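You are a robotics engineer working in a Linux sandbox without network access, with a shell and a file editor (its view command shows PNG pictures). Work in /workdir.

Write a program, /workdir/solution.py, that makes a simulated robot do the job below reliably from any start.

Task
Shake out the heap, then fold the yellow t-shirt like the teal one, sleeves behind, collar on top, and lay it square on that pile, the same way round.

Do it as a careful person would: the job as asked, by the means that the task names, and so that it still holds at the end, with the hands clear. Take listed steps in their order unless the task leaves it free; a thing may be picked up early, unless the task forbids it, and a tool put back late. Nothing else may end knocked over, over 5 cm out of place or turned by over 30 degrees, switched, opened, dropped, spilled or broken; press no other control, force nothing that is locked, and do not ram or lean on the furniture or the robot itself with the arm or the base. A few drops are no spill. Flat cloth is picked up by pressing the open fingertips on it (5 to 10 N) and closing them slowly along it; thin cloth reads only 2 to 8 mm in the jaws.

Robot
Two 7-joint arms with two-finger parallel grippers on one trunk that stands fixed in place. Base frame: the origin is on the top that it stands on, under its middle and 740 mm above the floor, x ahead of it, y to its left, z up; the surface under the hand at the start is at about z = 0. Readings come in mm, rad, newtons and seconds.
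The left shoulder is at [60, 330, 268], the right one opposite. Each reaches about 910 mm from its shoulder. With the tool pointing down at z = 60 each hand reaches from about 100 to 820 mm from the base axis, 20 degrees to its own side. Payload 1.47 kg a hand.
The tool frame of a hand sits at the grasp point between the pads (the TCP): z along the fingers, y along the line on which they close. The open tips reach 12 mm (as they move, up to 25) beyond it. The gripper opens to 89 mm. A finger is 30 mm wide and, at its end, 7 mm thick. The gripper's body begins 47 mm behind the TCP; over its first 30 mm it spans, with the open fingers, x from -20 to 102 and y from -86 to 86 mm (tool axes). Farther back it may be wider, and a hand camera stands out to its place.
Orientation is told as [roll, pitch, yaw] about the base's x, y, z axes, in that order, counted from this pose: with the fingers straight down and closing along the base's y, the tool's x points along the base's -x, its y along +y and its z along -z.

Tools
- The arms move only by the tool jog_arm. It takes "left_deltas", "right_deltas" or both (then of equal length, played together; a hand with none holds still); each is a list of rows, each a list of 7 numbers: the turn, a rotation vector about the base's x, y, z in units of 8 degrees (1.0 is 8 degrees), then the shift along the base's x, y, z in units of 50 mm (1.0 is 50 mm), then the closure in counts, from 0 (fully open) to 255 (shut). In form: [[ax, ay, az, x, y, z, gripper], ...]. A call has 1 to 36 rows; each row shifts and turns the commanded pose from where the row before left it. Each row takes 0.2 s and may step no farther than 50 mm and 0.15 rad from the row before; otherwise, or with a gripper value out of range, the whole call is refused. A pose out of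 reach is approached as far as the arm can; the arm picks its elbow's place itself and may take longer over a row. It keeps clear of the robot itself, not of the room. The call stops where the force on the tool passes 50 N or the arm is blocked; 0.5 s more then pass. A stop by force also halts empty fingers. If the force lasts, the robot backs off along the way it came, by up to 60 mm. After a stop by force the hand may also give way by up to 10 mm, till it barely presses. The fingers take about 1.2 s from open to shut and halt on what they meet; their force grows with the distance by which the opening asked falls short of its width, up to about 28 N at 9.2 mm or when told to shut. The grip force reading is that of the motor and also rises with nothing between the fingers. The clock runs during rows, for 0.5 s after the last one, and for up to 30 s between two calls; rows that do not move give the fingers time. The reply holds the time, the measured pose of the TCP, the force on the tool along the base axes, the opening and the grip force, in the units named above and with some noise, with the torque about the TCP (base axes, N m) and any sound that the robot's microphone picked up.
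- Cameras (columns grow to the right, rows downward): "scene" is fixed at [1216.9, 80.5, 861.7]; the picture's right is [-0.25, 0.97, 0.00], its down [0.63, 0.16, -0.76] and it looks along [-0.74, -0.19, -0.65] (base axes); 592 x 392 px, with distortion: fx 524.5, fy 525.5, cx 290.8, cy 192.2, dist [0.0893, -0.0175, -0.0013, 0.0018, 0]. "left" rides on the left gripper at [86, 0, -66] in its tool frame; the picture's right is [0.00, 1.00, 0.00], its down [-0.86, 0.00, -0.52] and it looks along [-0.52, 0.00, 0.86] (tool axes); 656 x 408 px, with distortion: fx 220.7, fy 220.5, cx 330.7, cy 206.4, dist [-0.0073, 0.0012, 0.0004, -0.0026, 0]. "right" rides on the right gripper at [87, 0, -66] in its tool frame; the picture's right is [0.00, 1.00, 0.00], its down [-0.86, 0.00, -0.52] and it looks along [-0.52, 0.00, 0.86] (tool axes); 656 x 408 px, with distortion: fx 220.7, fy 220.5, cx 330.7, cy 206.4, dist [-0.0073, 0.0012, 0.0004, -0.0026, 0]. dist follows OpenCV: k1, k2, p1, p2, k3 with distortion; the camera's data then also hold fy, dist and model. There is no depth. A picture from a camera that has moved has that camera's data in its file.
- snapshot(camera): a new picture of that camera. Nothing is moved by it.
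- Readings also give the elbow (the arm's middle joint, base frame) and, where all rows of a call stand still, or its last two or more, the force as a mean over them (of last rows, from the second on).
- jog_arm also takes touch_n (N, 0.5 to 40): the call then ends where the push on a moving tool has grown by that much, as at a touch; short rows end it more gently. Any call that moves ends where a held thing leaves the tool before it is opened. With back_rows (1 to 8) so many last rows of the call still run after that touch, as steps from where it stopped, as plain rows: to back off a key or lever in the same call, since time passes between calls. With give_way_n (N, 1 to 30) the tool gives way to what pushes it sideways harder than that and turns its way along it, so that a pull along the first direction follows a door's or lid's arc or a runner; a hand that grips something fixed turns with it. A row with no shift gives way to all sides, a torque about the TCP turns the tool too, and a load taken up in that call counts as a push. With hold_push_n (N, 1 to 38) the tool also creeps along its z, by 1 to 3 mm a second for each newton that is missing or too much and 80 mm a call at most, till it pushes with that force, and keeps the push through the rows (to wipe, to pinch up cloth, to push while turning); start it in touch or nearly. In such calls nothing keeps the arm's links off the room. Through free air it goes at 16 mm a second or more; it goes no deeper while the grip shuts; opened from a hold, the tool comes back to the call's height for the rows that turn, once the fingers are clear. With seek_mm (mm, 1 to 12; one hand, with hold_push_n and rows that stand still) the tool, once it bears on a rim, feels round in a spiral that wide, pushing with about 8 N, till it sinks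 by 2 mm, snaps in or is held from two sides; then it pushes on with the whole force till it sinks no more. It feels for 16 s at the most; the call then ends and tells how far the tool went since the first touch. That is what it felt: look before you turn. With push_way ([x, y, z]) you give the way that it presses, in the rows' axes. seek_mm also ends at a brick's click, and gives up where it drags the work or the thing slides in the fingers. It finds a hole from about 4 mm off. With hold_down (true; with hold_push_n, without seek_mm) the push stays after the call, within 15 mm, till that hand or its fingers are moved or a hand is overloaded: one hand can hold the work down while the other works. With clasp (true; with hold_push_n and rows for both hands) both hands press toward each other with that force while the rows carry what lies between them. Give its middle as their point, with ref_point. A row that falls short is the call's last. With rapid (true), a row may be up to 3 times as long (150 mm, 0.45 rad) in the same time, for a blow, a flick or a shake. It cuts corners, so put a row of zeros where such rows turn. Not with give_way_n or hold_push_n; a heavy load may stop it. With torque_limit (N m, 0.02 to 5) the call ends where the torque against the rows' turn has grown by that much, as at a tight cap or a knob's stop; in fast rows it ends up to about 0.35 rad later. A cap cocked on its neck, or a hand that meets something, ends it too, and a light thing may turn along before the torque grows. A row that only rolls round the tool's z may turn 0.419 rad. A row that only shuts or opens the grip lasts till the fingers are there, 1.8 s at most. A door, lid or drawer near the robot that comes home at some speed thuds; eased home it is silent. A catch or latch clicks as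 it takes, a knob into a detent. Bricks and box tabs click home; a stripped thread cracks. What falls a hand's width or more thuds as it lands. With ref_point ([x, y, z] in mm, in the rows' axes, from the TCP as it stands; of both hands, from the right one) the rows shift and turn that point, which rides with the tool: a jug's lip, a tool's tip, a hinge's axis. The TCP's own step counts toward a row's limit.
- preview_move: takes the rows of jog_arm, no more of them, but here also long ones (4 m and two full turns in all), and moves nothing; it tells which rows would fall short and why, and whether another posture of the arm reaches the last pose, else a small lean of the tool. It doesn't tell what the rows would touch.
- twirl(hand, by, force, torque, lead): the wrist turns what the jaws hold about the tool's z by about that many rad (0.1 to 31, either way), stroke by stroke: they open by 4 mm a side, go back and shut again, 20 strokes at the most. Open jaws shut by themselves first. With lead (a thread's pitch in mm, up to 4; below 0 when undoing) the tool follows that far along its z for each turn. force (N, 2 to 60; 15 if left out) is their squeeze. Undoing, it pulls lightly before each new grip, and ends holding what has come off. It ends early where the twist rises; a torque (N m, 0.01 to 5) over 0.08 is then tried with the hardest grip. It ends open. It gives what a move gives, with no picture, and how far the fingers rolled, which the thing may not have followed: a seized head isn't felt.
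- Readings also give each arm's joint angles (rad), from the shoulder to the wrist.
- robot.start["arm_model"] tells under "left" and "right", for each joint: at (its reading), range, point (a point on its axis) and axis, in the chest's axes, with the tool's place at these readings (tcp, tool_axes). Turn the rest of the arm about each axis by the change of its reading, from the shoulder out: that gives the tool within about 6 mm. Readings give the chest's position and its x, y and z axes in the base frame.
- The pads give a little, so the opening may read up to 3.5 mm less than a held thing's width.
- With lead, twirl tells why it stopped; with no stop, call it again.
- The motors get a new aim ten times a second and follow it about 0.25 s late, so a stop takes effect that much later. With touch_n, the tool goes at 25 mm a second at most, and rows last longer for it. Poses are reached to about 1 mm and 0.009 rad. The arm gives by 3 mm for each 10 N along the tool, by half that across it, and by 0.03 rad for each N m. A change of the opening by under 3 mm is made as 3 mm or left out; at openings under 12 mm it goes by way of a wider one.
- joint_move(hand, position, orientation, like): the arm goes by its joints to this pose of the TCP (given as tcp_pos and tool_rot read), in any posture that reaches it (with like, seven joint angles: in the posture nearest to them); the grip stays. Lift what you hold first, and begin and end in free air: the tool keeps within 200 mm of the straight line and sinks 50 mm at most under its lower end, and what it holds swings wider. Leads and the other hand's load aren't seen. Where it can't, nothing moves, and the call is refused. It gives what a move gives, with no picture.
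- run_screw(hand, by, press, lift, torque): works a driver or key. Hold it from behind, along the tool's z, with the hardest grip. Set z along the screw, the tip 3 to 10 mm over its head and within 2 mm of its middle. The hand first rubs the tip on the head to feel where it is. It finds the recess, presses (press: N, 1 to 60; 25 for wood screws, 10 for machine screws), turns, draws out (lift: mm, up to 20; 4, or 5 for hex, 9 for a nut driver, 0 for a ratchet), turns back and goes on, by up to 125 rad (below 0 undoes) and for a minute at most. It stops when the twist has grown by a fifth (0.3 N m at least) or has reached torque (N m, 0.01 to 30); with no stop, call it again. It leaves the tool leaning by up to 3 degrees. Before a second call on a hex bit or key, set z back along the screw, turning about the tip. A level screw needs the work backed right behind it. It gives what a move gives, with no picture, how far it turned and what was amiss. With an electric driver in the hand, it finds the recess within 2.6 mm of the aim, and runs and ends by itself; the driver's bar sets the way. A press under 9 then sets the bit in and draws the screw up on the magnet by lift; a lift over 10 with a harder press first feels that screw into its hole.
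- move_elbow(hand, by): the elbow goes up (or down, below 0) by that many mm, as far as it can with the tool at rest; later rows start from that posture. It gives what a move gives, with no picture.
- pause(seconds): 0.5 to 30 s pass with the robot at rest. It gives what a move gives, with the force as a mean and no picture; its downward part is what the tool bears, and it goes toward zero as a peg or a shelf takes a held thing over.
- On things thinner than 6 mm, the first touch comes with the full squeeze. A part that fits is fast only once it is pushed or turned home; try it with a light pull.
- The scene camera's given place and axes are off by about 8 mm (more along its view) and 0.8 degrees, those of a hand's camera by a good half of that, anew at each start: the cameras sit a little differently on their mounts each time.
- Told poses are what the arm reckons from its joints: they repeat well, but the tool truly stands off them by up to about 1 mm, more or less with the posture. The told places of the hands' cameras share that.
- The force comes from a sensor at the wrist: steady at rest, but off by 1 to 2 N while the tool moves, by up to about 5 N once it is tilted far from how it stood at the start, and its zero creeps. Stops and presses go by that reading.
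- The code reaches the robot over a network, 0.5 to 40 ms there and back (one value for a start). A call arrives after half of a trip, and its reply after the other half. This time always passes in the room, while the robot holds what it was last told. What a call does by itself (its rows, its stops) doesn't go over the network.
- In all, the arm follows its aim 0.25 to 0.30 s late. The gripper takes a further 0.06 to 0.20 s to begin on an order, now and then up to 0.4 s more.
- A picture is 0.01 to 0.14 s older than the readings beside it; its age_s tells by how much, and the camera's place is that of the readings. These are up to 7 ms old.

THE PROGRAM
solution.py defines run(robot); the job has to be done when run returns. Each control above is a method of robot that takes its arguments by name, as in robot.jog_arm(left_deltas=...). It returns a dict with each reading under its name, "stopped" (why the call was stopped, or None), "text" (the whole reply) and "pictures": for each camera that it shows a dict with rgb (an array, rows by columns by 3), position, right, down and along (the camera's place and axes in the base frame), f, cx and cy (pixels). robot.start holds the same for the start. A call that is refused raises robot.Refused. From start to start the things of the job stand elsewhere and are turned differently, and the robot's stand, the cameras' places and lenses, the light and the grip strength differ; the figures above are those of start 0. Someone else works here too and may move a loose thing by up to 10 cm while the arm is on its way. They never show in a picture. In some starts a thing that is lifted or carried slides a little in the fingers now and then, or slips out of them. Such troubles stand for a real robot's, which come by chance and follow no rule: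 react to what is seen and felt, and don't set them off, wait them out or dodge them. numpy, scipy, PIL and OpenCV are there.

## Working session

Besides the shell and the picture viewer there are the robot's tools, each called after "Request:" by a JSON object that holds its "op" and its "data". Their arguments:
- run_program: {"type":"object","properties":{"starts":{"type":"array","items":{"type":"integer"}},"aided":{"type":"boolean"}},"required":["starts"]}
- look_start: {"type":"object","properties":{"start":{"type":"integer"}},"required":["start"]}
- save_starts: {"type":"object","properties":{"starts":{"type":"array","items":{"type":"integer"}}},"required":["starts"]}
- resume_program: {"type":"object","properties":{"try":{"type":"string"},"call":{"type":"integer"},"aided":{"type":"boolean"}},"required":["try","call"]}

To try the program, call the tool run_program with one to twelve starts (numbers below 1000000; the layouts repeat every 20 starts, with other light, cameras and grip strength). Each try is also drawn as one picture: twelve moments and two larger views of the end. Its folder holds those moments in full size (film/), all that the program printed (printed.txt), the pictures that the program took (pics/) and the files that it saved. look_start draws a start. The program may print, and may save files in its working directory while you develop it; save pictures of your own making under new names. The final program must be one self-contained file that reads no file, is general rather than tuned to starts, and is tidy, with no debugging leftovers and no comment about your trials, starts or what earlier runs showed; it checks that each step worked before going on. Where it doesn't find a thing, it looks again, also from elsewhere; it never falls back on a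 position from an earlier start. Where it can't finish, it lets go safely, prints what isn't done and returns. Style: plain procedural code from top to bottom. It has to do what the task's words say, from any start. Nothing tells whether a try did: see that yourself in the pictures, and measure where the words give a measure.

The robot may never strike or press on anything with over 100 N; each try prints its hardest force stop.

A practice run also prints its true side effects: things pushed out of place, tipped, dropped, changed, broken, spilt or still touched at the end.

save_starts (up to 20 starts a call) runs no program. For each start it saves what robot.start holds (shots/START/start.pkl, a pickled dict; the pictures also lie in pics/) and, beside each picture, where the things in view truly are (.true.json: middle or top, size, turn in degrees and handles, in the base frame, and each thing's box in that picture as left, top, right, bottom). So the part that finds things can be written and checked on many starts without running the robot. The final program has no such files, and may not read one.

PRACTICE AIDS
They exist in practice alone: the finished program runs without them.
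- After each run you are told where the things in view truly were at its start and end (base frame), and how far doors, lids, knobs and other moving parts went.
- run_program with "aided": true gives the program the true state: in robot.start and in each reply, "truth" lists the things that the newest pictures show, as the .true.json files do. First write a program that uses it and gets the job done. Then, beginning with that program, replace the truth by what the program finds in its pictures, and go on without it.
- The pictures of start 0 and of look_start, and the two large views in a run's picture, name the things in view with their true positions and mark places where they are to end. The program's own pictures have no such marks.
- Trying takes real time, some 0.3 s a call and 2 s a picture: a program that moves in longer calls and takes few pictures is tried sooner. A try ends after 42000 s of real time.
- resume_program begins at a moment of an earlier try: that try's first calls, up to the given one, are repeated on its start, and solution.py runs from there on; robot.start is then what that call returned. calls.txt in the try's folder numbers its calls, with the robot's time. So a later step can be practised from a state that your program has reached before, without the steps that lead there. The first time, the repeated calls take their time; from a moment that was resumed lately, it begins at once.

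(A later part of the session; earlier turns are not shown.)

```bash
cd /workdir; cat shots/2/pics/000_left.true.json; echo; python3 -c "
import json,pickle,numpy as np
for i in range(20):
    s=pickle.load(open(f'shots/{i}/start.pkl','rb'))
    T={}
    for c in ['scene','left','right']:
        for t in json.load(open(f'shots/{i}/pics/000_{c}.true.json'))['things']: T[t['name']]=t
    print(i,[(k,v['centre'],v.get('yaw',v.get('top_z'))) for k,v in T.items()])
    print('    ',s['left_tcp_pos'],s['right_tcp_pos'],s['pictures']['scene']['position'],s['pictures']['scene']['f'],s['pictures']['left']['f'],s['pictures']['left']['rgb'].shape, np.round(np.array(s['pictures']['left']['position'])-s['left_tcp_pos']), s['pictures']['left']['along'].round(2))
"

```

```text
{"time_s": 0.0, "things": [{"name": "small yellow t-shirt", "centre": [550.0, 3.0, 35.0], "corners": [[656.0, -26.0, 2.0], [551.0, 96.0, 7.0], [446.0, 12.0, 7.0], [556.0, -116.0, 12.0]], "top_z": 117.0, "own_corners": [[557.0, 47.0, 1.0], [577.0, -3.0, 2.0], [559.0, -113.0, 1.0], [492.0, 43.0, 1.0]], "lies_open": 0.18, "neck": [549.0, -27.0, 56.0], "box": [246, 166, 349, 258]}, {"name": "folded small teal t-shirt", "centre": [487.0, -392.0, 31.0], "size": [189.0, 229.0, 21.0], "yaw": 82.0, "tilt": 0, "foot_top_z": [21.0, 42.0], "box": [3, 125, 152, 240]}, {"name": "folded small red t-shirt", "centre": [477.0, -388.0, 10.0], "size": [189.0, 229.0, 21.0], "yaw": 80.0, "tilt": 0, "foot_top_z": [-2.0, 22.0], "box": [13, 118, 154, 231]}]}
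0 [('small yellow t-shirt', [550.0, 3.0, 35.0], 117.0), ('folded small teal t-shirt', [440.0, -355.0, 31.0], 68.0), ('folded small red t-shirt', [431.0, -360.0, 10.0], 65.0), ('blue shorts', [578.0, 359.0, 9.0], 24.0)]
     [459.5, 58.6, 273.2] [362.5, -331.7, 329.3] [1216.9   80.5  861.7] 524.5 220.7 (408, 656, 3) [-86.   0.  67.] [ 0.52 -0.   -0.86]
1 [('small yellow t-shirt', [550.0, 3.0, 35.0], 117.0), ('folded small teal t-shirt', [450.0, -332.0, 31.0], 106.0), ('folded small red t-shirt', [440.0, -344.0, 10.0], 103.0), ('blue shorts', [578.0, 359.0, 9.0], 24.0)]
     [458.5, 62.0, 254.4] [346.6, -307.0, 349.1] [ 850.  -278.5  746.2] 524.5 220.7 (408, 656, 3) [-86.  -0.  67.] [ 0.52 -0.   -0.86]
2 [('small yellow t-shirt', [550.0, 3.0, 35.0], 117.0), ('folded small teal t-shirt', [487.0, -392.0, 31.0], 82.0), ('folded small red t-shirt', [477.0, -388.0, 10.0], 80.0)]
     [387.6, 60.4, 324.4] [420.1, -419.5, 244.9] [ 718.8 -685.7  627.8] 524.5 220.7 (408, 656, 3) [-86.   0.  67.] [ 0.52 -0.   -0.86]
3 [('small yellow t-shirt', [553.0, -1.0, 32.0], 111.0), ('folded small teal t-shirt', [636.0, -430.0, 31.0], 79.0), ('folded small red t-shirt', [626.0, -428.0, 10.0], 77.0), ('blue shorts', [578.0, 359.0, 9.0], 24.0)]
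     [528.7, 25.7, 256.5] [407.0, -316.4, 267.2] [ 897.4 -435.4  617.9] 524.5 220.7 (408, 656, 3) [-87.   0.  67.] [ 0.52  0.   -0.86]
4 [('small yellow t-shirt', [553.0, -1.0, 32.0], 111.0), ('folded small teal t-shirt', [575.0, -336.0, 31.0], 99.0), ('folded small red t-shirt', [564.0, -348.0, 10.0], 97.0)]
     [384.6, 73.4, 328.8] [491.9, -373.8, 275.9] [ 854.3 -538.7  624.7] 524.5 220.7 (408, 656, 3) [-86.  -0.  67.] [ 0.52 -0.   -0.86]
5 [('small yellow t-shirt', [550.0, 3.0, 35.0], 117.0), ('folded small teal t-shirt', [467.0, -437.0, 31.0], 79.0), ('folded small red t-shirt', [457.0, -435.0, 10.0], 77.0)]
     [497.6, 39.4, 344.1] [423.8, -424.8, 248.7] [ 834.9 -368.1  776.7] 524.5 220.7 (408, 656, 3) [-86.   0.  67.] [ 0.52  0.   -0.86]
6 [('small yellow t-shirt', [547.0, -19.0, 32.0], 111.0), ('folded small teal t-shirt', [540.0, -458.0, 31.0], 85.0), ('folded small red t-shirt', [530.0, -456.0, 10.0], 82.0), ('blue shorts', [578.0, 359.0, 9.0], 24.0)]
     [386.9, 60.9, 282.5] [478.7, -426.3, 295.1] [ 794.6 -526.6  704.6] 524.5 220.7 (408, 656, 3) [-86.  -1.  67.] [ 0.52  0.   -0.86]
7 [('small yellow t-shirt', [547.0, -19.0, 32.0], 111.0), ('folded small teal t-shirt', [612.0, -438.0, 31.0], 97.0), ('folded small red t-shirt', [600.0, -447.0, 10.0], 94.0)]
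     [518.1, 18.9, 314.0] [489.6, -419.2, 312.0] [1015.3 -453.3  527.3] 524.5 220.7 (408, 656, 3) [-87.   0.  67.] [ 0.52 -0.   -0.86]
8 [('small yellow t-shirt', [553.0, -1.0, 32.0], 111.0), ('folded small teal t-shirt', [549.0, -434.0, 31.0], 113.0), ('folded small red t-shirt', [542.0, -442.0, 10.0], 110.0)]
     [384.8, 72.8, 321.6] [368.7, -279.3, 339.2] [696.2 328.3 657.8] 484.8 220.7 (408, 656, 3) [-86.  -0.  67.] [ 0.52  0.   -0.86]
9 [('small yellow t-shirt', [550.0, 3.0, 35.0], 117.0), ('folded small teal t-shirt', [514.0, -408.0, 31.0], 63.0), ('folded small red t-shirt', [505.0, -412.0, 10.0], 61.0), ('blue shorts', [578.0, 359.0, 9.0], 24.0)]
     [524.5, 36.6, 272.9] [399.1, -297.3, 289.8] [ 906.2 -428.7  592.7] 524.5 220.7 (408, 656, 3) [-86.   1.  67.] [ 0.52 -0.   -0.86]
10 [('small yellow t-shirt', [553.0, -1.0, 32.0], 111.0), ('folded small teal t-shirt', [526.0, -364.0, 31.0], 122.0), ('folded small red t-shirt', [521.0, -369.0, 10.0], 119.0)]
     [462.8, 1.6, 307.4] [424.3, -308.7, 289.4] [ 888.9 -101.9  719.5] 524.5 220.7 (408, 656, 3) [-87.  -0.  67.] [ 0.52  0.   -0.86]
11 [('small yellow t-shirt', [553.0, -1.0, 32.0], 111.0), ('folded small teal t-shirt', [485.0, -363.0, 31.0], 85.0), ('folded small red t-shirt', [475.0, -361.0, 10.0], 82.0), ('blue shorts', [578.0, 359.0, 9.0], 24.0)]
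     [462.9, 7.4, 264.7] [457.8, -362.0, 303.0] [ 914.9 -458.5  638.1] 524.5 220.7 (408, 656, 3) [-85.  -0.  65.] [ 0.52 -0.   -0.86]
12 [('small yellow t-shirt', [550.0, -23.0, 35.0], 117.0), ('folded small teal t-shirt', [523.0, -356.0, 31.0], 86.0), ('folded small red t-shirt', [513.0, -355.0, 10.0], 84.0)]
     [462.7, 7.8, 322.4] [358.3, -292.8, 339.3] [ 798.9 -453.4  668.6] 524.5 220.7 (408, 656, 3) [-87.   0.  67.] [ 0.52 -0.   -0.86]
13 [('small yellow t-shirt', [547.0, -19.0, 32.0], 111.0), ('folded small teal t-shirt', [446.0, -455.0, 31.0], 79.0), ('folded small red t-shirt', [436.0, -453.0, 10.0], 76.0), ('blue shorts', [578.0, 359.0, 9.0], 24.0)]
     [461.8, 33.9, 220.4] [402.1, -383.2, 320.0] [ 974.1 -304.2  618.9] 524.5 220.7 (408, 656, 3) [-84.  -0.  63.] [ 0.52  0.   -0.86]
14 [('small yellow t-shirt', [550.0, -23.0, 35.0], 117.0), ('folded small teal t-shirt', [462.0, -425.0, 31.0], 118.0), ('folded small red t-shirt', [456.0, -430.0, 10.0], 115.0), ('blue shorts', [578.0, 359.0, 9.0], 24.0)]
     [484.0, 88.2, 339.0] [451.9, -383.8, 283.9] [ 844.4 -458.2  707.4] 524.5 220.7 (408, 656, 3) [-86.  -0.  67.] [ 0.52 -0.   -0.86]
15 [('small yellow t-shirt', [547.0, -19.0, 32.0], 111.0), ('folded small teal t-shirt', [582.0, -399.0, 31.0], 113.0), ('folded small red t-shirt', [574.0, -407.0, 10.0], 110.0)]
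     [390.0, 35.8, 293.5] [427.1, -409.1, 290.1] [ 670.  -559.5  739.4] 524.5 220.7 (408, 656, 3) [-86.   0.  68.] [ 0.52 -0.   -0.86]
16 [('small yellow t-shirt', [550.0, -23.0, 35.0], 117.0), ('folded small teal t-shirt', [564.0, -454.0, 31.0], 80.0), ('folded small red t-shirt', [554.0, -451.0, 10.0], 77.0)]
     [385.3, 69.4, 309.7] [426.5, -350.2, 297.1] [1003.4 -337.7  546.4] 524.5 220.7 (408, 656, 3) [-86.   0.  68.] [ 0.52 -0.   -0.85]
17 [('small yellow t-shirt', [550.0, 3.0, 35.0], 117.0), ('folded small teal t-shirt', [605.0, -418.0, 31.0], 122.0), ('blue shorts', [578.0, 359.0, 9.0], 24.0), ('folded small red t-shirt', [600.0, -423.0, 10.0], 119.0)]
     [459.6, 56.5, 252.8] [380.8, -345.6, 350.6] [857.8 239.1 615.9] 465.2 220.7 (408, 656, 3) [-86.   0.  67.] [ 0.52 -0.   -0.86]
18 [('small yellow t-shirt', [550.0, -23.0, 35.0], 117.0), ('folded small teal t-shirt', [478.0, -417.0, 31.0], 82.0), ('folded small red t-shirt', [468.0, -413.0, 10.0], 80.0), ('blue shorts', [578.0, 359.0, 9.0], 24.0)]
     [496.7, 87.8, 255.7] [409.1, -408.5, 335.3] [ -83.3 -473.5  580.2] 524.5 220.7 (408, 656, 3) [-86.  -0.  67.] [ 0.52  0.   -0.85]
19 [('small yellow t-shirt', [547.0, -19.0, 32.0], 111.0), ('folded small teal t-shirt', [613.0, -378.0, 31.0], 78.0), ('folded small red t-shirt', [603.0, -377.0, 10.0], 75.0), ('blue shorts', [578.0, 359.0, 9.0], 24.0)]
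     [462.1, 26.9, 266.7] [440.0, -313.3, 278.6] [ 945.4 -129.3  642.8] 524.5 220.7 (408, 656, 3) [-87.  -0.  67.] [ 0.51  0.   -0.86]
```

```bash
mkdir -p /workdir/dev; cd /workdir; cat > dev/lib0.py <<'EOF'
import time, pickle, os
import numpy as np, cv2
from scipy.spatial.transform import Rotation as Rot
R0 = np.diag([-1., 1., -1.])
S = {}
def begin(robot):
    S['robot'] = robot; S['r'] = robot.start; S['n'] = 0; S['t0'] = time.time()
    S['grip'] = {h: (255 if robot.start[h + '_width'] < 30 else int(255*(1-robot.start[h+'_width']/89.))) for h in ('left', 'right')}
def pos(h): return np.array(S['r'][h + '_tcp_pos'], float)
def rot(h): return Rot.from_euler('xyz', S['r'][h + '_tool_rot'])
def E(roll=0, pitch=0, yaw=0): return Rot.from_euler('xyz', [roll, pitch, yaw], degrees=True)
def note(tag, r):
    print(f"[{tag}] t={r['time_s']:.1f} real={time.time()-S['t0']:.0f} stop={r['stopped']} pics={list(r.get('pictures') or {})}")
    for h in ('left', 'right'):
        print('   ', h, r[h+'_tcp_pos'], np.degrees(r[h+'_tool_rot']).round(0), 'F', r[h+'_contact_force'], 'w', r[h+'_width'], r[h+'_grip_force'])
    for t in r.get('truth') or []:
        if isinstance(t, dict) and 'yellow' in t['name']: print('    ', {k: v for k, v in t.items() if k not in ('name', 'box')})
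def jog(tag='', **kw):
    r = S['robot'].jog_arm(**kw); S['r'] = r; note(tag, r); return r
def path(ways, step=45., tag='', **kw):
    """ways: list of dict hand -> (pos, rot, grip)"""
    hands = [h for h in ('left', 'right') if any(h in w for w in ways)]
    cur = {h: (pos(h), rot(h)) for h in hands}
    rows = {h: [] for h in hands}
    for w in ways:
        d = {}; n = w.get('n', 1); st = w.get('step', step)
        for h in hands:
            p, R, g = (list(w.get(h, ())) + [None]*3)[:3]
            p = cur[h][0] if p is None else np.array(p, float); R = cur[h][1] if R is None else R
            if g is not None: S['grip'][h] = g
            d[h] = (p - cur[h][0], (R * cur[h][1].inv()).as_rotvec()); cur[h] = (p, R)
            n = max(n, int(np.ceil(np.linalg.norm(d[h][0]) / st)), int(np.ceil(np.linalg.norm(d[h][1]) / (.42 if kw.get('rapid') else .14))))
        for h in hands:
            rows[h] += [[*(np.degrees(d[h][1]) / 8 / n), *(d[h][0] / 50 / n), S['grip'][h]]] * n
    N = len(rows[hands[0]])
    for i in range(0, N, 36):
        r = jog(tag, **{h + '_deltas': [[float(v) for v in x] for x in rows[h][i:i + 36]] for h in hands}, **kw)
        if r['stopped']: break
    return r
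def move(left=None, right=None, n=1, **kw):
    w = {'n': n}
    if left is not None: w['left'] = left
    if right is not None: w['right'] = right
    return path([w], **kw)
def snap(c, name=None):
    r = S['robot'].snapshot(camera=c); p = r['pictures'][c]
    S['n'] += 1
    d = {k: (np.array(p[k]) if k in ('rgb','position','right','down','along','dist') else p[k]) for k in p}
    d['truth'] = r.get('truth')
    pickle.dump(d, open(f"s{S['n']:03d}_{name or ''}_{c}.pkl", 'wb'))
    return d
EOF
cat > dev/e1.py <<'EOF'
def run(robot):
    begin(robot)
    print(os.getcwd(), os.listdir('.'), os.cpu_count())
    print(robot.start.get('truth'))
    move(left=([540, 0, 200], E(), 100), tag='above')
    r = move(left=([540, 0, 75], E(), 100), tag='down', step=30)
    print(r['text'])
    move(left=(None, None, 255), tag='shut')
    move(left=([420, 60, 540], E(), 255), right=([330, -420, 250], E(0,-59,90), 0), tag='lift')
    snap('scene'); snap('right'); snap('left')
    note('end', S['r'])
EOF
cat dev/lib0.py dev/e1.py > solution.py
```

```text
(no output)
```

Request:
{"op": "run_program", "data": {"starts": [0], "aided": true}}

```text
start 0: the program ran to its end; ended at 12 s after 7 calls; force stops 0; side effects: dry tee is still touched; picture: runs/002_start0/film.png
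truly, at the start (base frame, mm): small yellow t-shirt middle [550.0, 3.0, 35.0], its own corners (two of the hem, then the upper outer ends) [[557.0, 47.0, 1.0], [577.0, -3.0, 2.0], [559.0, -113.0, 1.0], [492.0, 43.0, 1.0]], the middle of its top edge [549.0, -27.0, 56.0], 18% lying open; folded small teal t-shirt middle [440.0, -355.0, 31.0], turned 68.0 degrees; folded small red t-shirt middle [431.0, -360.0, 10.0], turned 65.0 degrees; blue shorts middle [578.0, 359.0, 9.0], its own corners (two of the hem, then the upper outer ends) [[516.0, 541.0, 5.0], [501.0, 521.0, 13.0], [423.0, 408.0, 2.0], [424.0, 418.0, 14.0]], the middle of its top edge [420.0, 228.0, 17.0], 33% lying open
truly, at the end (base frame, mm): small yellow t-shirt middle [457.0, 34.0, 181.0], its own corners (two of the hem, then the upper outer ends) [[404.0, 60.0, 2.0], [424.0, 2.0, 19.0], [492.0, -11.0, 161.0], [371.0, 44.0, 136.0]], the middle of its top edge [493.0, 19.0, 283.0], 12% lying open; folded small teal t-shirt middle [440.0, -355.0, 31.0], turned 68.0 degrees; folded small red t-shirt middle [431.0, -360.0, 10.0], turned 65.0 degrees
50.0, 2.0, 28.0], 'corners': [[657.0, -25.0, 2.0], [551.0, 96.0, 7.0], [445.0, 14.0, 6.0], [556.0, -117.0, 11.0]], 'top_z': 87.0, 'own_corners': [[557.0, 47.0, 1.0], [577.0, -3.0, 2.0], [559.0, -113.0, 1.0], [492.0, 43.0, 1.0]], 'lies_open': 0.18, 'neck': [554.0, -32.0, 42.0]}
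time_s: 4.2
left_tcp_pos: [539.5, -0.1, 74.0]
left_tool_rot: [0.0, 0.0, 0.0]
left_contact_force: [0.2, 0.7, 0.7]
left_moment: [-0.08, 0.04, 0.0]
left_width: 53.9
left_grip_force: 0.1
left_joint angles: [0.51, 0.555, 0.108, 1.742, -0.077, 0.848, -2.489]
left_elbow: [230.9, 228.0, 490.1]
right_tcp_pos: [362.5, -331.8, 329.3]
right_tool_rot: [0.0, 0.002, 0.0]
right_contact_force: [-0.2, 0.1, 0.3]
right_moment: [-0.01, -0.03, -0.01]
right_width: 88.9
right_grip_force: 0.1
right_joint angles: [1.021, -0.85, -0.654, 2.257, -0.476, 1.614, -2.611]
right_elbow: [-13.1, -510.8, 493.1]
left joints allow a turn about the tool's z of: [1.047, -6.109]
chest position: [0.2, -0.0, 267.9]
chest axes: [[1.0, 0.0, 0.0], [0.0, 1.0, 0.0], [0.0, 0.0, 1.0]]
[shut] t=9.8 real=136 stop=None pics=[]
    left [539.5, 0.0, 74.2] [0. 0. 0.] F [0.3, 0.6, 0.7] w 6.3 11.0
    right [362.5, -331.8, 329.3] [0. 0. 0.] F [-0.2, 0.2, 0.1] w 88.9 0.1
     {'centre': [551.0, 0.0, 27.0], 'corners': [[657.0, -25.0, 2.0], [551.0, 96.0, 7.0], [445.0, 12.0, 5.0], [554.0, -117.0, 12.0]], 'top_z': 84.0, 'own_corners': [[557.0, 47.0, 1.0], [577.0, -4.0, 2.0], [558.0, -113.0, 1.0], [492.0, 43.0, 1.0]], 'lies_open': 0.19, 'neck': [555.0, -20.0, 39.0]}
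[lift] t=11.7 real=170 stop=None pics=[]
    left [475.4, 31.9, 325.0] [0. 0. 0.] F [0.2, 0.1, -0.7] w 6.3 11.0
    right [346.2, -376.5, 288.6] [ 14. -30.  40.] F [-0.5, 0.2, -0.2] w 88.9 0.1
     {'centre': [454.0, 33.0, 181.0], 'corners': [[569.0, -1.0, 285.0], [515.0, 59.0, 234.0], [366.0, 61.0, 137.0], [400.0, -14.0, 203.0]], 'top_z': 327.0, 'own_corners': [[400.0, 56.0, 2.0], [416.0, -1.0, 20.0], [490.0, -9.0, 161.0], [366.0, 39.0, 138.0]], 'lies_open': 0.12, 'neck': [493.0, 19.0, 283.0]}
[end] t=11.7 real=175 stop=None pics=[]
    left [475.4, 31.9, 325.0] [0. 0. 0.] F [0.2, 0.1, -0.7] w 6.3 11.0
    right [346.2, -376.5, 288.6] [ 14. -30.  40.] F [-0.5, 0.2, -0.2] w 88.9 0.1
     {'centre': [454.0, 33.0, 181.0], 'corners': [[569.0, -1.0, 285.0], [515.0, 59.0, 234.0], [366.0, 61.0, 137.0], [400.0, -14.0, 203.0]], 'top_z': 327.0, 'own_corners': [[400.0, 56.0, 2.0], [416.0, -1.0, 20.0], [490.0, -9.0, 161.0], [366.0, 39.0, 138.0]], 'lies_open': 0.12, 'neck': [493.0, 19.0, 283.0]}
```

```bash
cd /workdir; ls -R runs | head -50; cat runs/002_start0/calls.txt; head -c 2500 runs/002_start0/printed.txt
```

```text
runs:
002_start0

runs/002_start0:
calls.txt
film
film.png
pics
printed.txt
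s001__scene.pkl
s002__right.pkl
s003__left.pkl
solution.py

runs/002_start0/film:
00_0s.png
01_0s.png
02_10s.png
03_10s.png
04_10s.png
05_10s.png
06_12s.png
07_12s.png
08_12s.png
09_12s.png
10_12s.png
11_12s.png

runs/002_start0/pics:
000_left.json
000_left.png
000_right.json
000_right.png
000_scene.json
000_scene.png
006_scene.json
006_scene.png
007_right.json
007_right.png
008_left.json
008_left.png
1 1.9 s jog_arm
2 4.2 s jog_arm
3 9.8 s jog_arm
4 11.7 s jog_arm
5 11.8 s snapshot
6 11.8 s snapshot
7 11.8 s snapshot
/workdir/runs/002_start0 ['.link', 'solution.py', 'printed.txt', 'pics'] 2
[{'name': 'small yellow t-shirt', 'centre': [550.0, 3.0, 35.0], 'corners': [[656.0, -26.0, 2.0], [551.0, 96.0, 7.0], [446.0, 12.0, 7.0], [556.0, -116.0, 12.0]], 'top_z': 117.0, 'own_corners': [[557.0, 47.0, 1.0], [577.0, -3.0, 2.0], [559.0, -113.0, 1.0], [492.0, 43.0, 1.0]], 'lies_open': 0.18, 'neck': [549.0, -27.0, 56.0]}, {'name': 'folded small teal t-shirt', 'centre': [440.0, -355.0, 31.0], 'size': [189.0, 229.0, 21.0], 'yaw': 68.0, 'tilt': 0, 'foot_top_z': [21.0, 42.0]}, {'name': 'folded small red t-shirt', 'centre': [431.0, -360.0, 10.0], 'size': [189.0, 229.0, 21.0], 'yaw': 65.0, 'tilt': 0, 'foot_top_z': [-2.0, 22.0]}, {'name': 'blue shorts', 'centre': [578.0, 359.0, 9.0], 'corners': [[696.0, 226.0, 8.0], [701.0, 510.0, 7.0], [516.0, 541.0, 5.0], [420.0, 224.0, 7.0]], 'top_z': 24.0, 'own_corners': [[516.0, 541.0, 5.0], [501.0, 521.0, 13.0], [423.0, 408.0, 2.0], [424.0, 418.0, 14.0]], 'lies_open': 0.33, 'neck': [420.0, 228.0, 17.0]}]
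[above] t=1.9 real=3 stop=None pics=[]
    left [539.8, 0.7, 201.2] [0. 0. 0.] F [0.3, 0.0, 0.1] w 53.9 0.1
    right [362.5, -331.7, 329.3] [0. 0. 0.] F [-0.2, 0.1, -0.2] w 88.9 0.0
     {'centre': [550.0, 3.0, 35.0], 'corners': [[656.0, -26.0, 2.0], [551.0, 96.0, 7.0], [446.0, 12.0, 7.0], [556.0, -116.0, 12.0]], 'top_z': 117.0, 'own_corners': [[557.0, 47.0, 1.0], [577.0, -3.0, 2.0], [559.0, -113.0, 1.0], [492.0, 43.0, 1.0]], 'lies_open': 0.18, 'neck': [549.0, -27.0, 56.0]}
[down] t=4.2 real=28 stop=None pics=[]
    left [539.5, -0.1, 74.0] [0. 0. 0.] F [0.2, 0.7, 0.7] w 53.9 0.1
    right [362.5, -331.8, 329.3] [0. 0. 0.] F [-0.2, 0.1, 0.3] w 88.9 0.1
     {'centre': [550.0, 2.0, 28.0], 'corners': [[657.0, -25.0, 2.0], [551.0, 96.0, 7.0], [445.0, 14.0, 6.0], [556.0, -117.0, 11.0]], 'top_z': 87.0, 'own_corners': [[557.0, 47.0, 1.0], [577.0, -3.0, 2.0], [559.0, -113.0, 1.0], [492.0, 43.0, 1.0]], 'lies_open': 0.18, 'neck': [554.0, -32.0, 42.0]}
time_s: 4.2
left_tcp_pos: [539.5, -0.1, 74.0]
left_tool_rot: [0.0, 0.0, 0.0]
left_contact_force: [0.2, 0.7, 0.7]
left_moment: [-0.08, 0.04, 0.0]
left_width: 53.9
left_grip_force: 0.1
left_joint angles: [0.51, 0.555, 0.108, 1.742, -0.077, 0.848, -2.489]
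left_elbow: [230.9, 228.0, 490.1]
right_tcp_pos: [362.5, -331.8, 329.3]
right_tool_rot: [0.0, 0.002, 0.0]
right_contact_force: [-0.2, 0.1, 0.3]
right_moment: [-0.01, -0.03, -0.01]
right_width: 88.9
right_grip_force: 0.1
right_joint angles: [1.021, -0.85, -0.654
```

View /workdir/runs/002_start0/film.png

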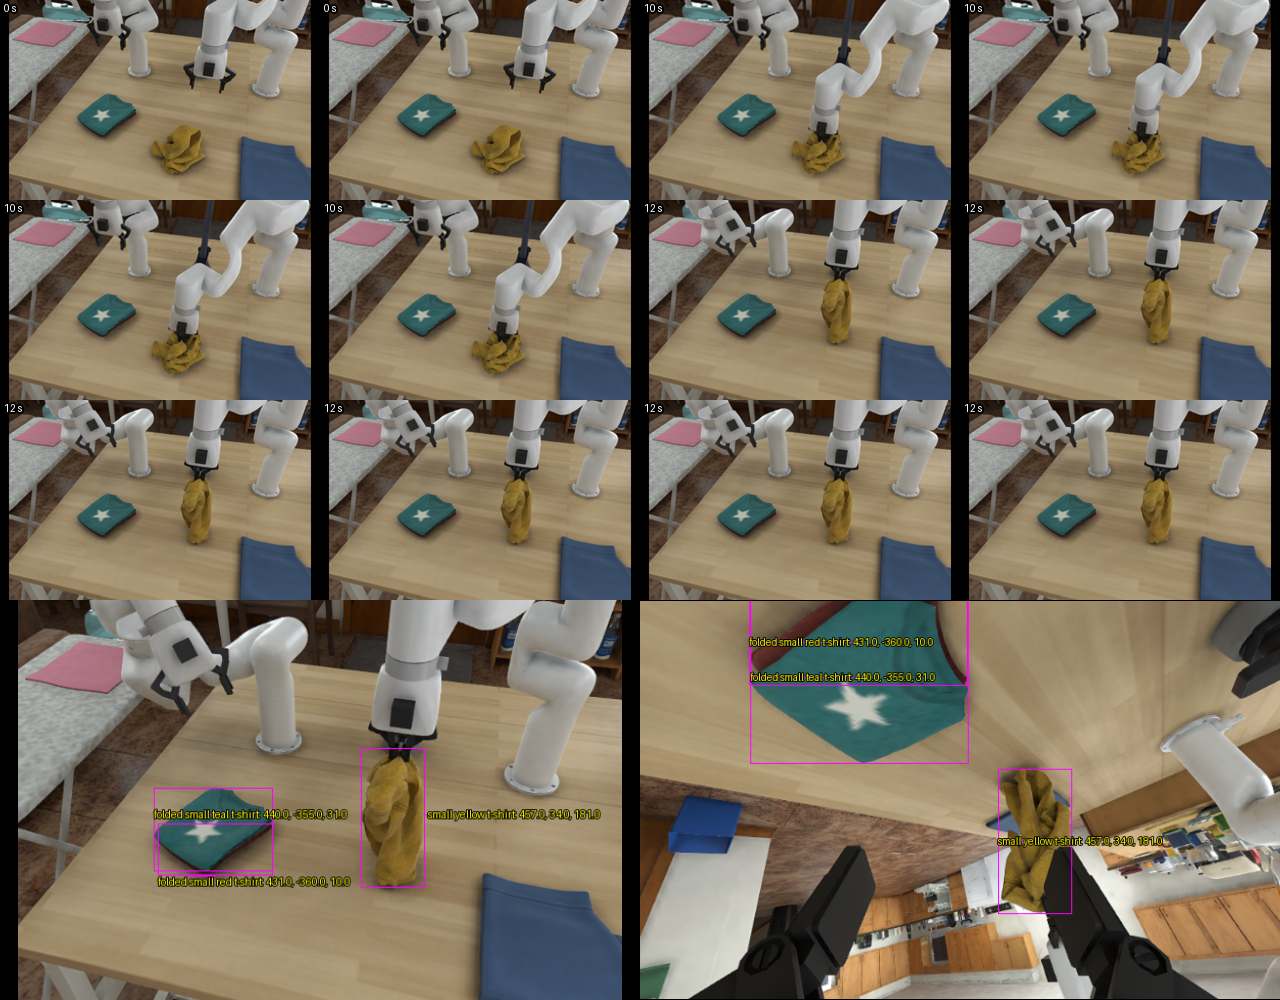

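```bash
which gcc g++ cc clang tcc rustc go as ld; python3 --version; python3 -c "
import importlib
for m in ['numba','torch','sklearn','skimage','matplotlib','mujoco','jax','cffi','llvmlite']:
    try: importlib.import_module(m); print(m,'yes')
    except Exception as e: print(m,'no')
"; lscpu | egrep 'Model name|Flags|MHz' | cut -c1-900
cd /workdir; python3 - <<'EOF'
import re
s=open('dev/lib0.py').read()
s=s.replace("""    for t in r.get('truth') or []:""","""    for l in r['text'].split('\\n'):
        if not re.match(r'(time_s|left_|right_|chest|truth)', l): print('    TEXT', l)
    for t in r.get('truth') or []:""").replace("import time, pickle, os","import time, pickle, os, re")
open('dev/lib0.py','w').write(s)
EOF
cat > dev/e1.py <<'EOF'
def run(robot):
    begin(robot)
    print(time.time())
    y = [t for t in robot.start['truth'] if 'yellow' in t['name']][0]
    c = y['centre']
    move(left=([c[0], c[1], 160], E(), 140), right=([400, -400, 300], E(0, 0, 60), 0), tag='above')
    move(left=([c[0], c[1], 85], E(), 140), tag='down', step=45)
    move(left=(None, None, 255), n=4, tag='shut')
    move(left=([420, 60, 540], E(), 255), tag='lift')
    snap('scene'); snap('right'); snap('left')
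    note('end', S['r'])
    print(time.time())
EOF
cat dev/lib0.py dev/e1.py > solution.py; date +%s
```

```text
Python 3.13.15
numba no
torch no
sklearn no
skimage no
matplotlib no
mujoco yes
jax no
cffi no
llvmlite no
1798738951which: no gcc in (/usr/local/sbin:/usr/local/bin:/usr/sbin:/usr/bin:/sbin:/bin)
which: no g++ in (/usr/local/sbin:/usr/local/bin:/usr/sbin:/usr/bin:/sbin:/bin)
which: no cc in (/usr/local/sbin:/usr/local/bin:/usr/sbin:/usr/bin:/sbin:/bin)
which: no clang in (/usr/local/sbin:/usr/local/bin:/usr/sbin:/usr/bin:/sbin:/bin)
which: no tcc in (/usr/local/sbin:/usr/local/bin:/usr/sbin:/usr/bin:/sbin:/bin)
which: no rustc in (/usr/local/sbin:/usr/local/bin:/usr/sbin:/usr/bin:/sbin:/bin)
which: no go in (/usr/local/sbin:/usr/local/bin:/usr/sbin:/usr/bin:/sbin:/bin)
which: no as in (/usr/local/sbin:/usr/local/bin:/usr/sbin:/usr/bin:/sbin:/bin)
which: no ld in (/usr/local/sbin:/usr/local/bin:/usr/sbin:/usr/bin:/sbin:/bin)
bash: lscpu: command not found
```

Request:
{"op": "run_program", "data": {"starts": [1,3,6,12], "aided": true}}

```text
start 1: the program ran to its end; ended at 13 s after 7 calls; force stops 0; side effects: dry tee is still touched; picture: runs/003_start1/film.png
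truly, at the start (base frame, mm): small yellow t-shirt middle [550.0, 3.0, 35.0], its own corners (two of the hem, then the upper outer ends) [[557.0, 47.0, 1.0], [577.0, -3.0, 2.0], [559.0, -113.0, 1.0], [492.0, 43.0, 1.0]], the middle of its top edge [549.0, -27.0, 56.0], 18% lying open; folded small teal t-shirt middle [450.0, -332.0, 31.0], turned 106.0 degrees; folded small red t-shirt middle [440.0, -344.0, 10.0], turned 103.0 degrees; blue shorts middle [578.0, 359.0, 9.0], its own corners (two of the hem, then the upper outer ends) [[516.0, 541.0, 5.0], [501.0, 521.0, 13.0], [423.0, 408.0, 2.0], [424.0, 418.0, 14.0]], the middle of its top edge [420.0, 228.0, 17.0], 33% lying open
truly, at the end (base frame, mm): small yellow t-shirt middle [425.0, 63.0, 353.0], its own corners (two of the hem, then the upper outer ends) [[381.0, 77.0, 159.0], [436.0, 21.0, 174.0], [482.0, 67.0, 330.0], [365.0, 13.0, 291.0]], the middle of its top edge [454.0, 47.0, 479.0], 11% lying open; folded small teal t-shirt middle [450.0, -332.0, 31.0], turned 106.0 degrees; folded small red t-shirt middle [440.0, -344.0, 10.0], turned 103.0 degrees
], [551.0, 96.0, 7.0], [446.0, 12.0, 7.0], [556.0, -116.0, 12.0]], 'top_z': 117.0, 'own_corners': [[557.0, 47.0, 1.0], [577.0, -3.0, 2.0], [559.0, -113.0, 1.0], [492.0, 43.0, 1.0]], 'lies_open': 0.18, 'neck': [549.0, -27.0, 56.0]}
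[down] t=4.1 real=18 stop=None pics=[]
    left [550.0, 2.7, 85.3] [0. 0. 0.] F [-0.3, 0.1, 0.0] w 40.0 0.0
    right [400.2, -399.5, 301.0] [-0.  0. 60.] F [0.0, -0.2, 0.1] w 88.8 0.0
    TEXT left joints allow a turn about the tool's z of: [1.047, -6.109]
     {'centre': [551.0, 2.0, 30.0], 'corners': [[656.0, -26.0, 2.0], [551.0, 96.0, 7.0], [446.0, 11.0, 7.0], [556.0, -117.0, 11.0]], 'top_z': 97.0, 'own_corners': [[557.0, 47.0, 1.0], [577.0, -3.0, 2.0], [559.0, -113.0, 1.0], [492.0, 43.0, 1.0]], 'lies_open': 0.18, 'neck': [556.0, -32.0, 46.0]}
[shut] t=10.3 real=125 stop=None pics=[]
    left [550.0, 3.0, 84.8] [0. 0. 0.] F [-0.1, 0.0, 0.1] w 5.6 4.2
    right [400.3, -399.4, 301.0] [-0.  0. 60.] F [-0.1, 0.0, 0.4] w 88.8 0.0
    TEXT left joints allow a turn about the tool's z of: [1.047, -6.109]
     {'centre': [552.0, 3.0, 30.0], 'corners': [[659.0, -23.0, 3.0], [550.0, 97.0, 7.0], [447.0, 10.0, 6.0], [555.0, -115.0, 12.0]], 'top_z': 95.0, 'own_corners': [[557.0, 47.0, 1.0], [577.0, -3.0, 2.0], [559.0, -113.0, 1.0], [492.0, 43.0, 1.0]], 'lies_open': 0.18, 'neck': [565.0, -25.0, 44.0]}
[lift] t=13.2 real=169 stop=None pics=[]
    left [420.5, 60.6, 540.6] [0. 0. 0.] F [-0.2, 0.0, -0.6] w 5.6 3.3
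    right [399.2, -399.3, 300.9] [-0.  0. 60.] F [0.0, -0.2, 0.4] w 88.8 0.0
    TEXT left joints allow a turn about the tool's z of: [0.524, -5.585]
     {'centre': [421.0, 66.0, 354.0], 'corners': [[517.0, 73.0, 478.0], [429.0, 131.0, 175.0], [333.0, 44.0, 293.0], [400.0, 7.0, 356.0]], 'top_z': 534.0, 'own_corners': [[371.0, 91.0, 160.0], [421.0, 28.0, 174.0], [479.0, 64.0, 330.0], [353.0, 24.0, 292.0]], 'lies_open': 0.11, 'neck': [453.0, 48.0, 479.0]}
[end] t=13.2 real=174 stop=None pics=[]
    left [420.5, 60.6, 540.6] [0. 0. 0.] F [-0.2, 0.0, -0.6] w 5.6 3.3
    right [399.2, -399.3, 300.9] [-0.  0. 60.] F [0.0, -0.2, 0.4] w 88.8 0.0
    TEXT left joints allow a turn about the tool's z of: [0.524, -5.585]
     {'centre': [421.0, 66.0, 354.0], 'corners': [[517.0, 73.0, 478.0], [429.0, 131.0, 175.0], [333.0, 44.0, 293.0], [400.0, 7.0, 356.0]], 'top_z': 534.0, 'own_corners': [[371.0, 91.0, 160.0], [421.0, 28.0, 174.0], [479.0, 64.0, 330.0], [353.0, 24.0, 292.0]], 'lies_open': 0.11, 'neck': [453.0, 48.0, 479.0]}
1798739158.2123287

start 3: the program ran to its end; ended at 12 s after 7 calls; force stops 0; side effects: dry tee is still touched; picture: runs/003_start3/film.png
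truly, at the start (base frame, mm): small yellow t-shirt middle [553.0, -1.0, 32.0], its own corners (two of the hem, then the upper outer ends) [[474.0, -6.0, 1.0], [546.0, 3.0, 1.0], [602.0, -99.0, 1.0], [498.0, 76.0, 1.0]], the middle of its top edge [637.0, -23.0, 5.0], 21% lying open; folded small teal t-shirt middle [636.0, -430.0, 31.0], turned 79.0 degrees; folded small red t-shirt middle [626.0, -428.0, 10.0], turned 77.0 degrees; blue shorts middle [578.0, 359.0, 9.0], its own corners (two of the hem, then the upper outer ends) [[516.0, 541.0, 5.0], [501.0, 521.0, 13.0], [423.0, 408.0, 2.0], [424.0, 418.0, 14.0]], the middle of its top edge [420.0, 228.0, 17.0], 33% lying open
truly, at the end (base frame, mm): small yellow t-shirt middle [420.0, 58.0, 390.0], its own corners (two of the hem, then the upper outer ends) [[395.0, 31.0, 343.0], [415.0, 64.0, 394.0], [492.0, 16.0, 267.0], [365.0, 19.0, 260.0]], the middle of its top edge [441.0, 82.0, 268.0], 13% lying open; folded small teal t-shirt middle [636.0, -430.0, 31.0], turned 79.0 degrees; folded small red t-shirt middle [626.0, -428.0, 10.0], turned 77.0 degrees
0, 2.0], [482.0, 99.0, 4.0], [452.0, 50.0, 4.0], [601.0, -118.0, 8.0]], 'top_z': 111.0, 'own_corners': [[474.0, -6.0, 1.0], [546.0, 3.0, 1.0], [602.0, -99.0, 1.0], [498.0, 76.0, 1.0]], 'lies_open': 0.21, 'neck': [637.0, -23.0, 5.0]}
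[down] t=3.1 real=16 stop=None pics=[]
    left [553.8, -1.0, 85.2] [ 0. -0.  0.] F [0.1, 0.0, 0.4] w 40.0 0.1
    right [400.0, -400.5, 300.2] [ 0.  0. 60.] F [0.0, 0.2, 0.2] w 88.8 0.1
    TEXT left joints allow a turn about the tool's z of: [1.047, -6.109]
     {'centre': [552.0, -1.0, 28.0], 'corners': [[652.0, -45.0, 2.0], [482.0, 99.0, 4.0], [452.0, 50.0, 4.0], [601.0, -118.0, 8.0]], 'top_z': 82.0, 'own_corners': [[474.0, -5.0, 1.0], [546.0, 3.0, 1.0], [602.0, -99.0, 1.0], [498.0, 76.0, 1.0]], 'lies_open': 0.21, 'neck': [637.0, -23.0, 5.0]}
[shut] t=9.3 real=116 stop=None pics=[]
    left [553.5, -0.7, 84.8] [ 0. -0.  0.] F [0.0, -0.1, 0.1] w 5.1 7.0
    right [400.0, -400.5, 300.2] [ 0.  0. 60.] F [0.0, 0.1, 0.1] w 88.8 0.0
    TEXT left joints allow a turn about the tool's z of: [1.047, -6.109]
     {'centre': [552.0, 0.0, 27.0], 'corners': [[652.0, -46.0, 2.0], [482.0, 99.0, 4.0], [452.0, 50.0, 4.0], [601.0, -118.0, 9.0]], 'top_z': 82.0, 'own_corners': [[474.0, -5.0, 1.0], [546.0, 3.0, 1.0], [602.0, -99.0, 1.0], [498.0, 76.0, 1.0]], 'lies_open': 0.2, 'neck': [637.0, -23.0, 5.0]}
[lift] t=12.3 real=165 stop=None pics=[]
    left [420.5, 59.0, 540.9] [0. 0. 0.] F [0.4, 0.1, -0.7] w 5.1 6.8
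    right [400.0, -400.5, 300.2] [ 0.  0. 60.] F [0.1, 0.1, 0.2] w 88.8 0.2
    TEXT left joints allow a turn about the tool's z of: [0.698, -5.585]
     {'centre': [419.0, 61.0, 391.0], 'corners': [[481.0, 11.0, 274.0], [461.0, 137.0, 269.0], [352.0, 120.0, 285.0], [357.0, -12.0, 349.0]], 'top_z': 534.0, 'own_corners': [[385.0, 35.0, 345.0], [414.0, 65.0, 393.0], [483.0, 23.0, 265.0], [353.0, 23.0, 260.0]], 'lies_open': 0.14, 'neck': [444.0, 96.0, 270.0]}
[end] t=12.3 real=170 stop=None pics=[]
    left [420.5, 59.0, 540.9] [0. 0. 0.] F [0.4, 0.1, -0.7] w 5.1 6.8
    right [400.0, -400.5, 300.2] [ 0.  0. 60.] F [0.1, 0.1, 0.2] w 88.8 0.2
    TEXT left joints allow a turn about the tool's z of: [0.698, -5.585]
     {'centre': [419.0, 61.0, 391.0], 'corners': [[481.0, 11.0, 274.0], [461.0, 137.0, 269.0], [352.0, 120.0, 285.0], [357.0, -12.0, 349.0]], 'top_z': 534.0, 'own_corners': [[385.0, 35.0, 345.0], [414.0, 65.0, 393.0], [483.0, 23.0, 265.0], [353.0, 23.0, 260.0]], 'lies_open': 0.14, 'neck': [444.0, 96.0, 270.0]}
1798739157.3707974

start 6: the program ran to its end; ended at 12 s after 7 calls; force stops 0; side effects: dry tee is still touched; picture: runs/003_start6/film.png
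truly, at the start (base frame, mm): small yellow t-shirt middle [547.0, -19.0, 32.0], its own corners (two of the hem, then the upper outer ends) [[626.0, -15.0, 1.0], [554.0, -24.0, 1.0], [498.0, 79.0, 1.0], [602.0, -96.0, 1.0]], the middle of its top edge [463.0, 3.0, 5.0], 21% lying open; folded small teal t-shirt middle [540.0, -458.0, 31.0], turned 85.0 degrees; folded small red t-shirt middle [530.0, -456.0, 10.0], turned 82.0 degrees; blue shorts middle [578.0, 359.0, 9.0], its own corners (two of the hem, then the upper outer ends) [[516.0, 541.0, 5.0], [501.0, 521.0, 13.0], [423.0, 408.0, 2.0], [424.0, 418.0, 14.0]], the middle of its top edge [420.0, 228.0, 17.0], 33% lying open
truly, at the end (base frame, mm): small yellow t-shirt middle [415.0, 59.0, 377.0], its own corners (two of the hem, then the upper outer ends) [[455.0, 105.0, 339.0], [421.0, 73.0, 349.0], [339.0, 32.0, 249.0], [486.0, 83.0, 244.0]], the middle of its top edge [383.0, 28.0, 259.0], 13% lying open; folded small teal t-shirt middle [540.0, -458.0, 31.0], turned 85.0 degrees; folded small red t-shirt middle [530.0, -456.0, 10.0], turned 82.0 degrees
], [499.0, 98.0, 8.0], [449.0, 25.0, 2.0], [618.0, -119.0, 4.0]], 'top_z': 111.0, 'own_corners': [[626.0, -15.0, 1.0], [554.0, -24.0, 1.0], [498.0, 79.0, 1.0], [602.0, -96.0, 1.0]], 'lies_open': 0.21, 'neck': [463.0, 3.0, 5.0]}
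[down] t=3.3 real=15 stop=None pics=[]
    left [546.9, -19.2, 84.5] [0. 0. 0.] F [0.2, 0.2, 0.2] w 40.0 0.0
    right [400.5, -400.2, 299.9] [ 0.  0. 60.] F [-0.1, 0.0, 0.1] w 88.9 0.2
    TEXT left joints allow a turn about the tool's z of: [1.047, -6.109]
     {'centre': [548.0, -20.0, 27.0], 'corners': [[648.0, -70.0, 4.0], [499.0, 98.0, 8.0], [448.0, 25.0, 2.0], [618.0, -119.0, 4.0]], 'top_z': 80.0, 'own_corners': [[626.0, -15.0, 1.0], [554.0, -23.0, 1.0], [498.0, 79.0, 1.0], [602.0, -96.0, 1.0]], 'lies_open': 0.21, 'neck': [463.0, 3.0, 5.0]}
[shut] t=9.5 real=123 stop=None pics=[]
    left [546.6, -19.2, 84.2] [0. 0. 0.] F [0.4, -0.1, 0.1] w 4.7 8.8
    right [400.5, -400.2, 299.8] [ 0.  0. 60.] F [-0.1, 0.1, 0.3] w 88.9 0.2
    TEXT left joints allow a turn about the tool's z of: [1.047, -6.109]
     {'centre': [548.0, -21.0, 27.0], 'corners': [[648.0, -70.0, 4.0], [499.0, 98.0, 9.0], [448.0, 25.0, 2.0], [618.0, -119.0, 4.0]], 'top_z': 81.0, 'own_corners': [[626.0, -15.0, 1.0], [554.0, -23.0, 1.0], [498.0, 79.0, 1.0], [602.0, -96.0, 1.0]], 'lies_open': 0.2, 'neck': [463.0, 3.0, 5.0]}
[lift] t=12.2 real=171 stop=None pics=[]
    left [420.5, 60.0, 540.5] [-0.  0.  0.] F [0.1, 0.1, -0.9] w 4.3 8.0
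    right [400.6, -400.0, 299.9] [ 0.  0. 60.] F [0.0, 0.2, 0.0] w 88.9 0.1
    TEXT left joints allow a turn about the tool's z of: [0.524, -5.585]
     {'centre': [413.0, 60.0, 376.0], 'corners': [[487.0, 123.0, 330.0], [329.0, 82.0, 411.0], [326.0, 6.0, 342.0], [461.0, -8.0, 257.0]], 'top_z': 534.0, 'own_corners': [[449.0, 109.0, 337.0], [420.0, 73.0, 348.0], [334.0, 30.0, 249.0], [483.0, 90.0, 243.0]], 'lies_open': 0.13, 'neck': [382.0, 27.0, 258.0]}
[end] t=12.2 real=175 stop=None pics=[]
    left [420.5, 60.0, 540.5] [-0.  0.  0.] F [0.1, 0.1, -0.9] w 4.3 8.0
    right [400.6, -400.0, 299.9] [ 0.  0. 60.] F [0.0, 0.2, 0.0] w 88.9 0.1
    TEXT left joints allow a turn about the tool's z of: [0.524, -5.585]
     {'centre': [413.0, 60.0, 376.0], 'corners': [[487.0, 123.0, 330.0], [329.0, 82.0, 411.0], [326.0, 6.0, 342.0], [461.0, -8.0, 257.0]], 'top_z': 534.0, 'own_corners': [[449.0, 109.0, 337.0], [420.0, 73.0, 348.0], [334.0, 30.0, 249.0], [483.0, 90.0, 243.0]], 'lies_open': 0.13, 'neck': [382.0, 27.0, 258.0]}
1798739161.5568252

start 12: the program ran to its end; ended at 9 s after 7 calls; force stops 0; side effects: dry tee is still touched; picture: runs/003_start12/film.png
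truly, at the start (base frame, mm): small yellow t-shirt middle [550.0, -23.0, 35.0], its own corners (two of the hem, then the upper outer ends) [[543.0, -67.0, 1.0], [523.0, -17.0, 2.0], [541.0, 92.0, 1.0], [608.0, -63.0, 1.0]], the middle of its top edge [551.0, 7.0, 56.0], 18% lying open; folded small teal t-shirt middle [523.0, -356.0, 31.0], turned 86.0 degrees; folded small red t-shirt middle [513.0, -355.0, 10.0], turned 84.0 degrees
truly, at the end (base frame, mm): small yellow t-shirt middle [425.0, 58.0, 365.0], its own corners (two of the hem, then the upper outer ends) [[484.0, 49.0, 180.0], [398.0, 105.0, 178.0], [371.0, 50.0, 328.0], [496.0, 100.0, 321.0]], the middle of its top edge [390.0, 75.0, 475.0], 12% lying open; folded small teal t-shirt middle [523.0, -356.0, 31.0], turned 86.0 degrees; folded small red t-shirt middle [513.0, -355.0, 10.0], turned 84.0 degrees
96.0, 12.0], [444.0, 6.0, 2.0], [549.0, -116.0, 7.0]], 'top_z': 117.0, 'own_corners': [[543.0, -67.0, 1.0], [523.0, -17.0, 2.0], [541.0, 92.0, 1.0], [608.0, -63.0, 1.0]], 'lies_open': 0.18, 'neck': [551.0, 7.0, 56.0]}
[down] t=3.2 real=14 stop=None pics=[]
    left [549.8, -23.0, 85.8] [ 0. -0.  0.] F [0.3, -0.2, 0.3] w 39.9 0.2
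    right [399.8, -400.1, 300.0] [ 0. -0. 60.] F [-0.1, 0.1, 0.2] w 88.8 0.1
    TEXT left joints allow a turn about the tool's z of: [1.047, -6.109]
     {'centre': [549.0, -23.0, 30.0], 'corners': [[654.0, -32.0, 7.0], [544.0, 97.0, 11.0], [443.0, 5.0, 2.0], [549.0, -116.0, 7.0]], 'top_z': 98.0, 'own_corners': [[543.0, -67.0, 1.0], [523.0, -17.0, 2.0], [541.0, 92.0, 1.0], [608.0, -63.0, 1.0]], 'lies_open': 0.19, 'neck': [544.0, 13.0, 44.0]}
[shut] t=6.2 real=67 stop=None pics=[]
    left [549.5, -22.6, 84.8] [ 0. -0.  0.] F [0.1, 0.1, 0.2] w 4.5 24.9
    right [399.8, -400.1, 300.0] [ 0. -0. 60.] F [-0.1, 0.1, 0.2] w 88.8 0.1
    TEXT left joints allow a turn about the tool's z of: [1.047, -6.109]
     {'centre': [548.0, -23.0, 30.0], 'corners': [[653.0, -30.0, 6.0], [545.0, 94.0, 13.0], [441.0, 3.0, 4.0], [550.0, -117.0, 7.0]], 'top_z': 96.0, 'own_corners': [[543.0, -67.0, 1.0], [523.0, -17.0, 2.0], [541.0, 92.0, 1.0], [608.0, -63.0, 1.0]], 'lies_open': 0.18, 'neck': [535.0, 6.0, 43.0]}
[lift] t=9.1 real=113 stop=None pics=[]
    left [419.4, 59.9, 540.4] [0. 0. 0.] F [0.1, -0.1, -0.6] w 3.9 24.8
    right [399.9, -400.1, 300.0] [ 0. -0. 60.] F [-0.2, -0.1, 0.3] w 88.8 0.0
    TEXT left joints allow a turn about the tool's z of: [0.524, -5.585]
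     {'centre': [422.0, 59.0, 365.0], 'corners': [[503.0, 68.0, 316.0], [464.0, 126.0, 369.0], [325.0, 67.0, 474.0], [372.0, -3.0, 343.0]], 'top_z': 535.0, 'own_corners': [[472.0, 48.0, 178.0], [391.0, 110.0, 179.0], [369.0, 56.0, 328.0], [493.0, 94.0, 319.0]], 'lies_open': 0.11, 'neck': [390.0, 75.0, 475.0]}
[end] t=9.1 real=118 stop=None pics=[]
    left [419.4, 59.9, 540.4] [0. 0. 0.] F [0.1, -0.1, -0.6] w 3.9 24.8
    right [399.9, -400.1, 300.0] [ 0. -0. 60.] F [-0.2, -0.1, 0.3] w 88.8 0.0
    TEXT left joints allow a turn about the tool's z of: [0.524, -5.585]
     {'centre': [422.0, 59.0, 365.0], 'corners': [[503.0, 68.0, 316.0], [464.0, 126.0, 369.0], [325.0, 67.0, 474.0], [372.0, -3.0, 343.0]], 'top_z': 535.0, 'own_corners': [[472.0, 48.0, 178.0], [391.0, 110.0, 179.0], [369.0, 56.0, 328.0], [493.0, 94.0, 319.0]], 'lies_open': 0.11, 'neck': [390.0, 75.0, 475.0]}
1798739105.31658
```

```bash
cd /workdir; for d in runs/*; do echo $d; head -1 $d/printed.txt | cut -c1-50; tail -1 $d/printed.txt | cut -c1-50; done
```

```text
runs/002_start0
/workdir/runs/002_start0 ['.link', 'solution.py', 
     {'centre': [454.0, 33.0, 181.0], 'corners': [
runs/003_start1
1798738983.903103
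1798739158.2123287
runs/003_start12
1798738987.6114872
1798739105.31658
runs/003_start3
1798738987.0998054
1798739157.3707974
runs/003_start6
1798738986.47628
1798739161.5568252
```

```bash
cd /workdir; python3 -c "
import cv2,numpy as np
rows=[]
for s in [1,3,6,12]:
    d=f'runs/003_start{s}/pics/'
    import glob
    f=sorted(glob.glob(d+'*.png'))[3:]
    rows.append(np.hstack([cv2.resize(cv2.imread(x),(656,408)) for x in f]))
cv2.imwrite('tmp/m0.png',np.vstack(rows))
"; grep -h TEXT runs/003*/printed.txt | grep -v 'joints allow' | sort | uniq -c
```

```text
(no output)
```

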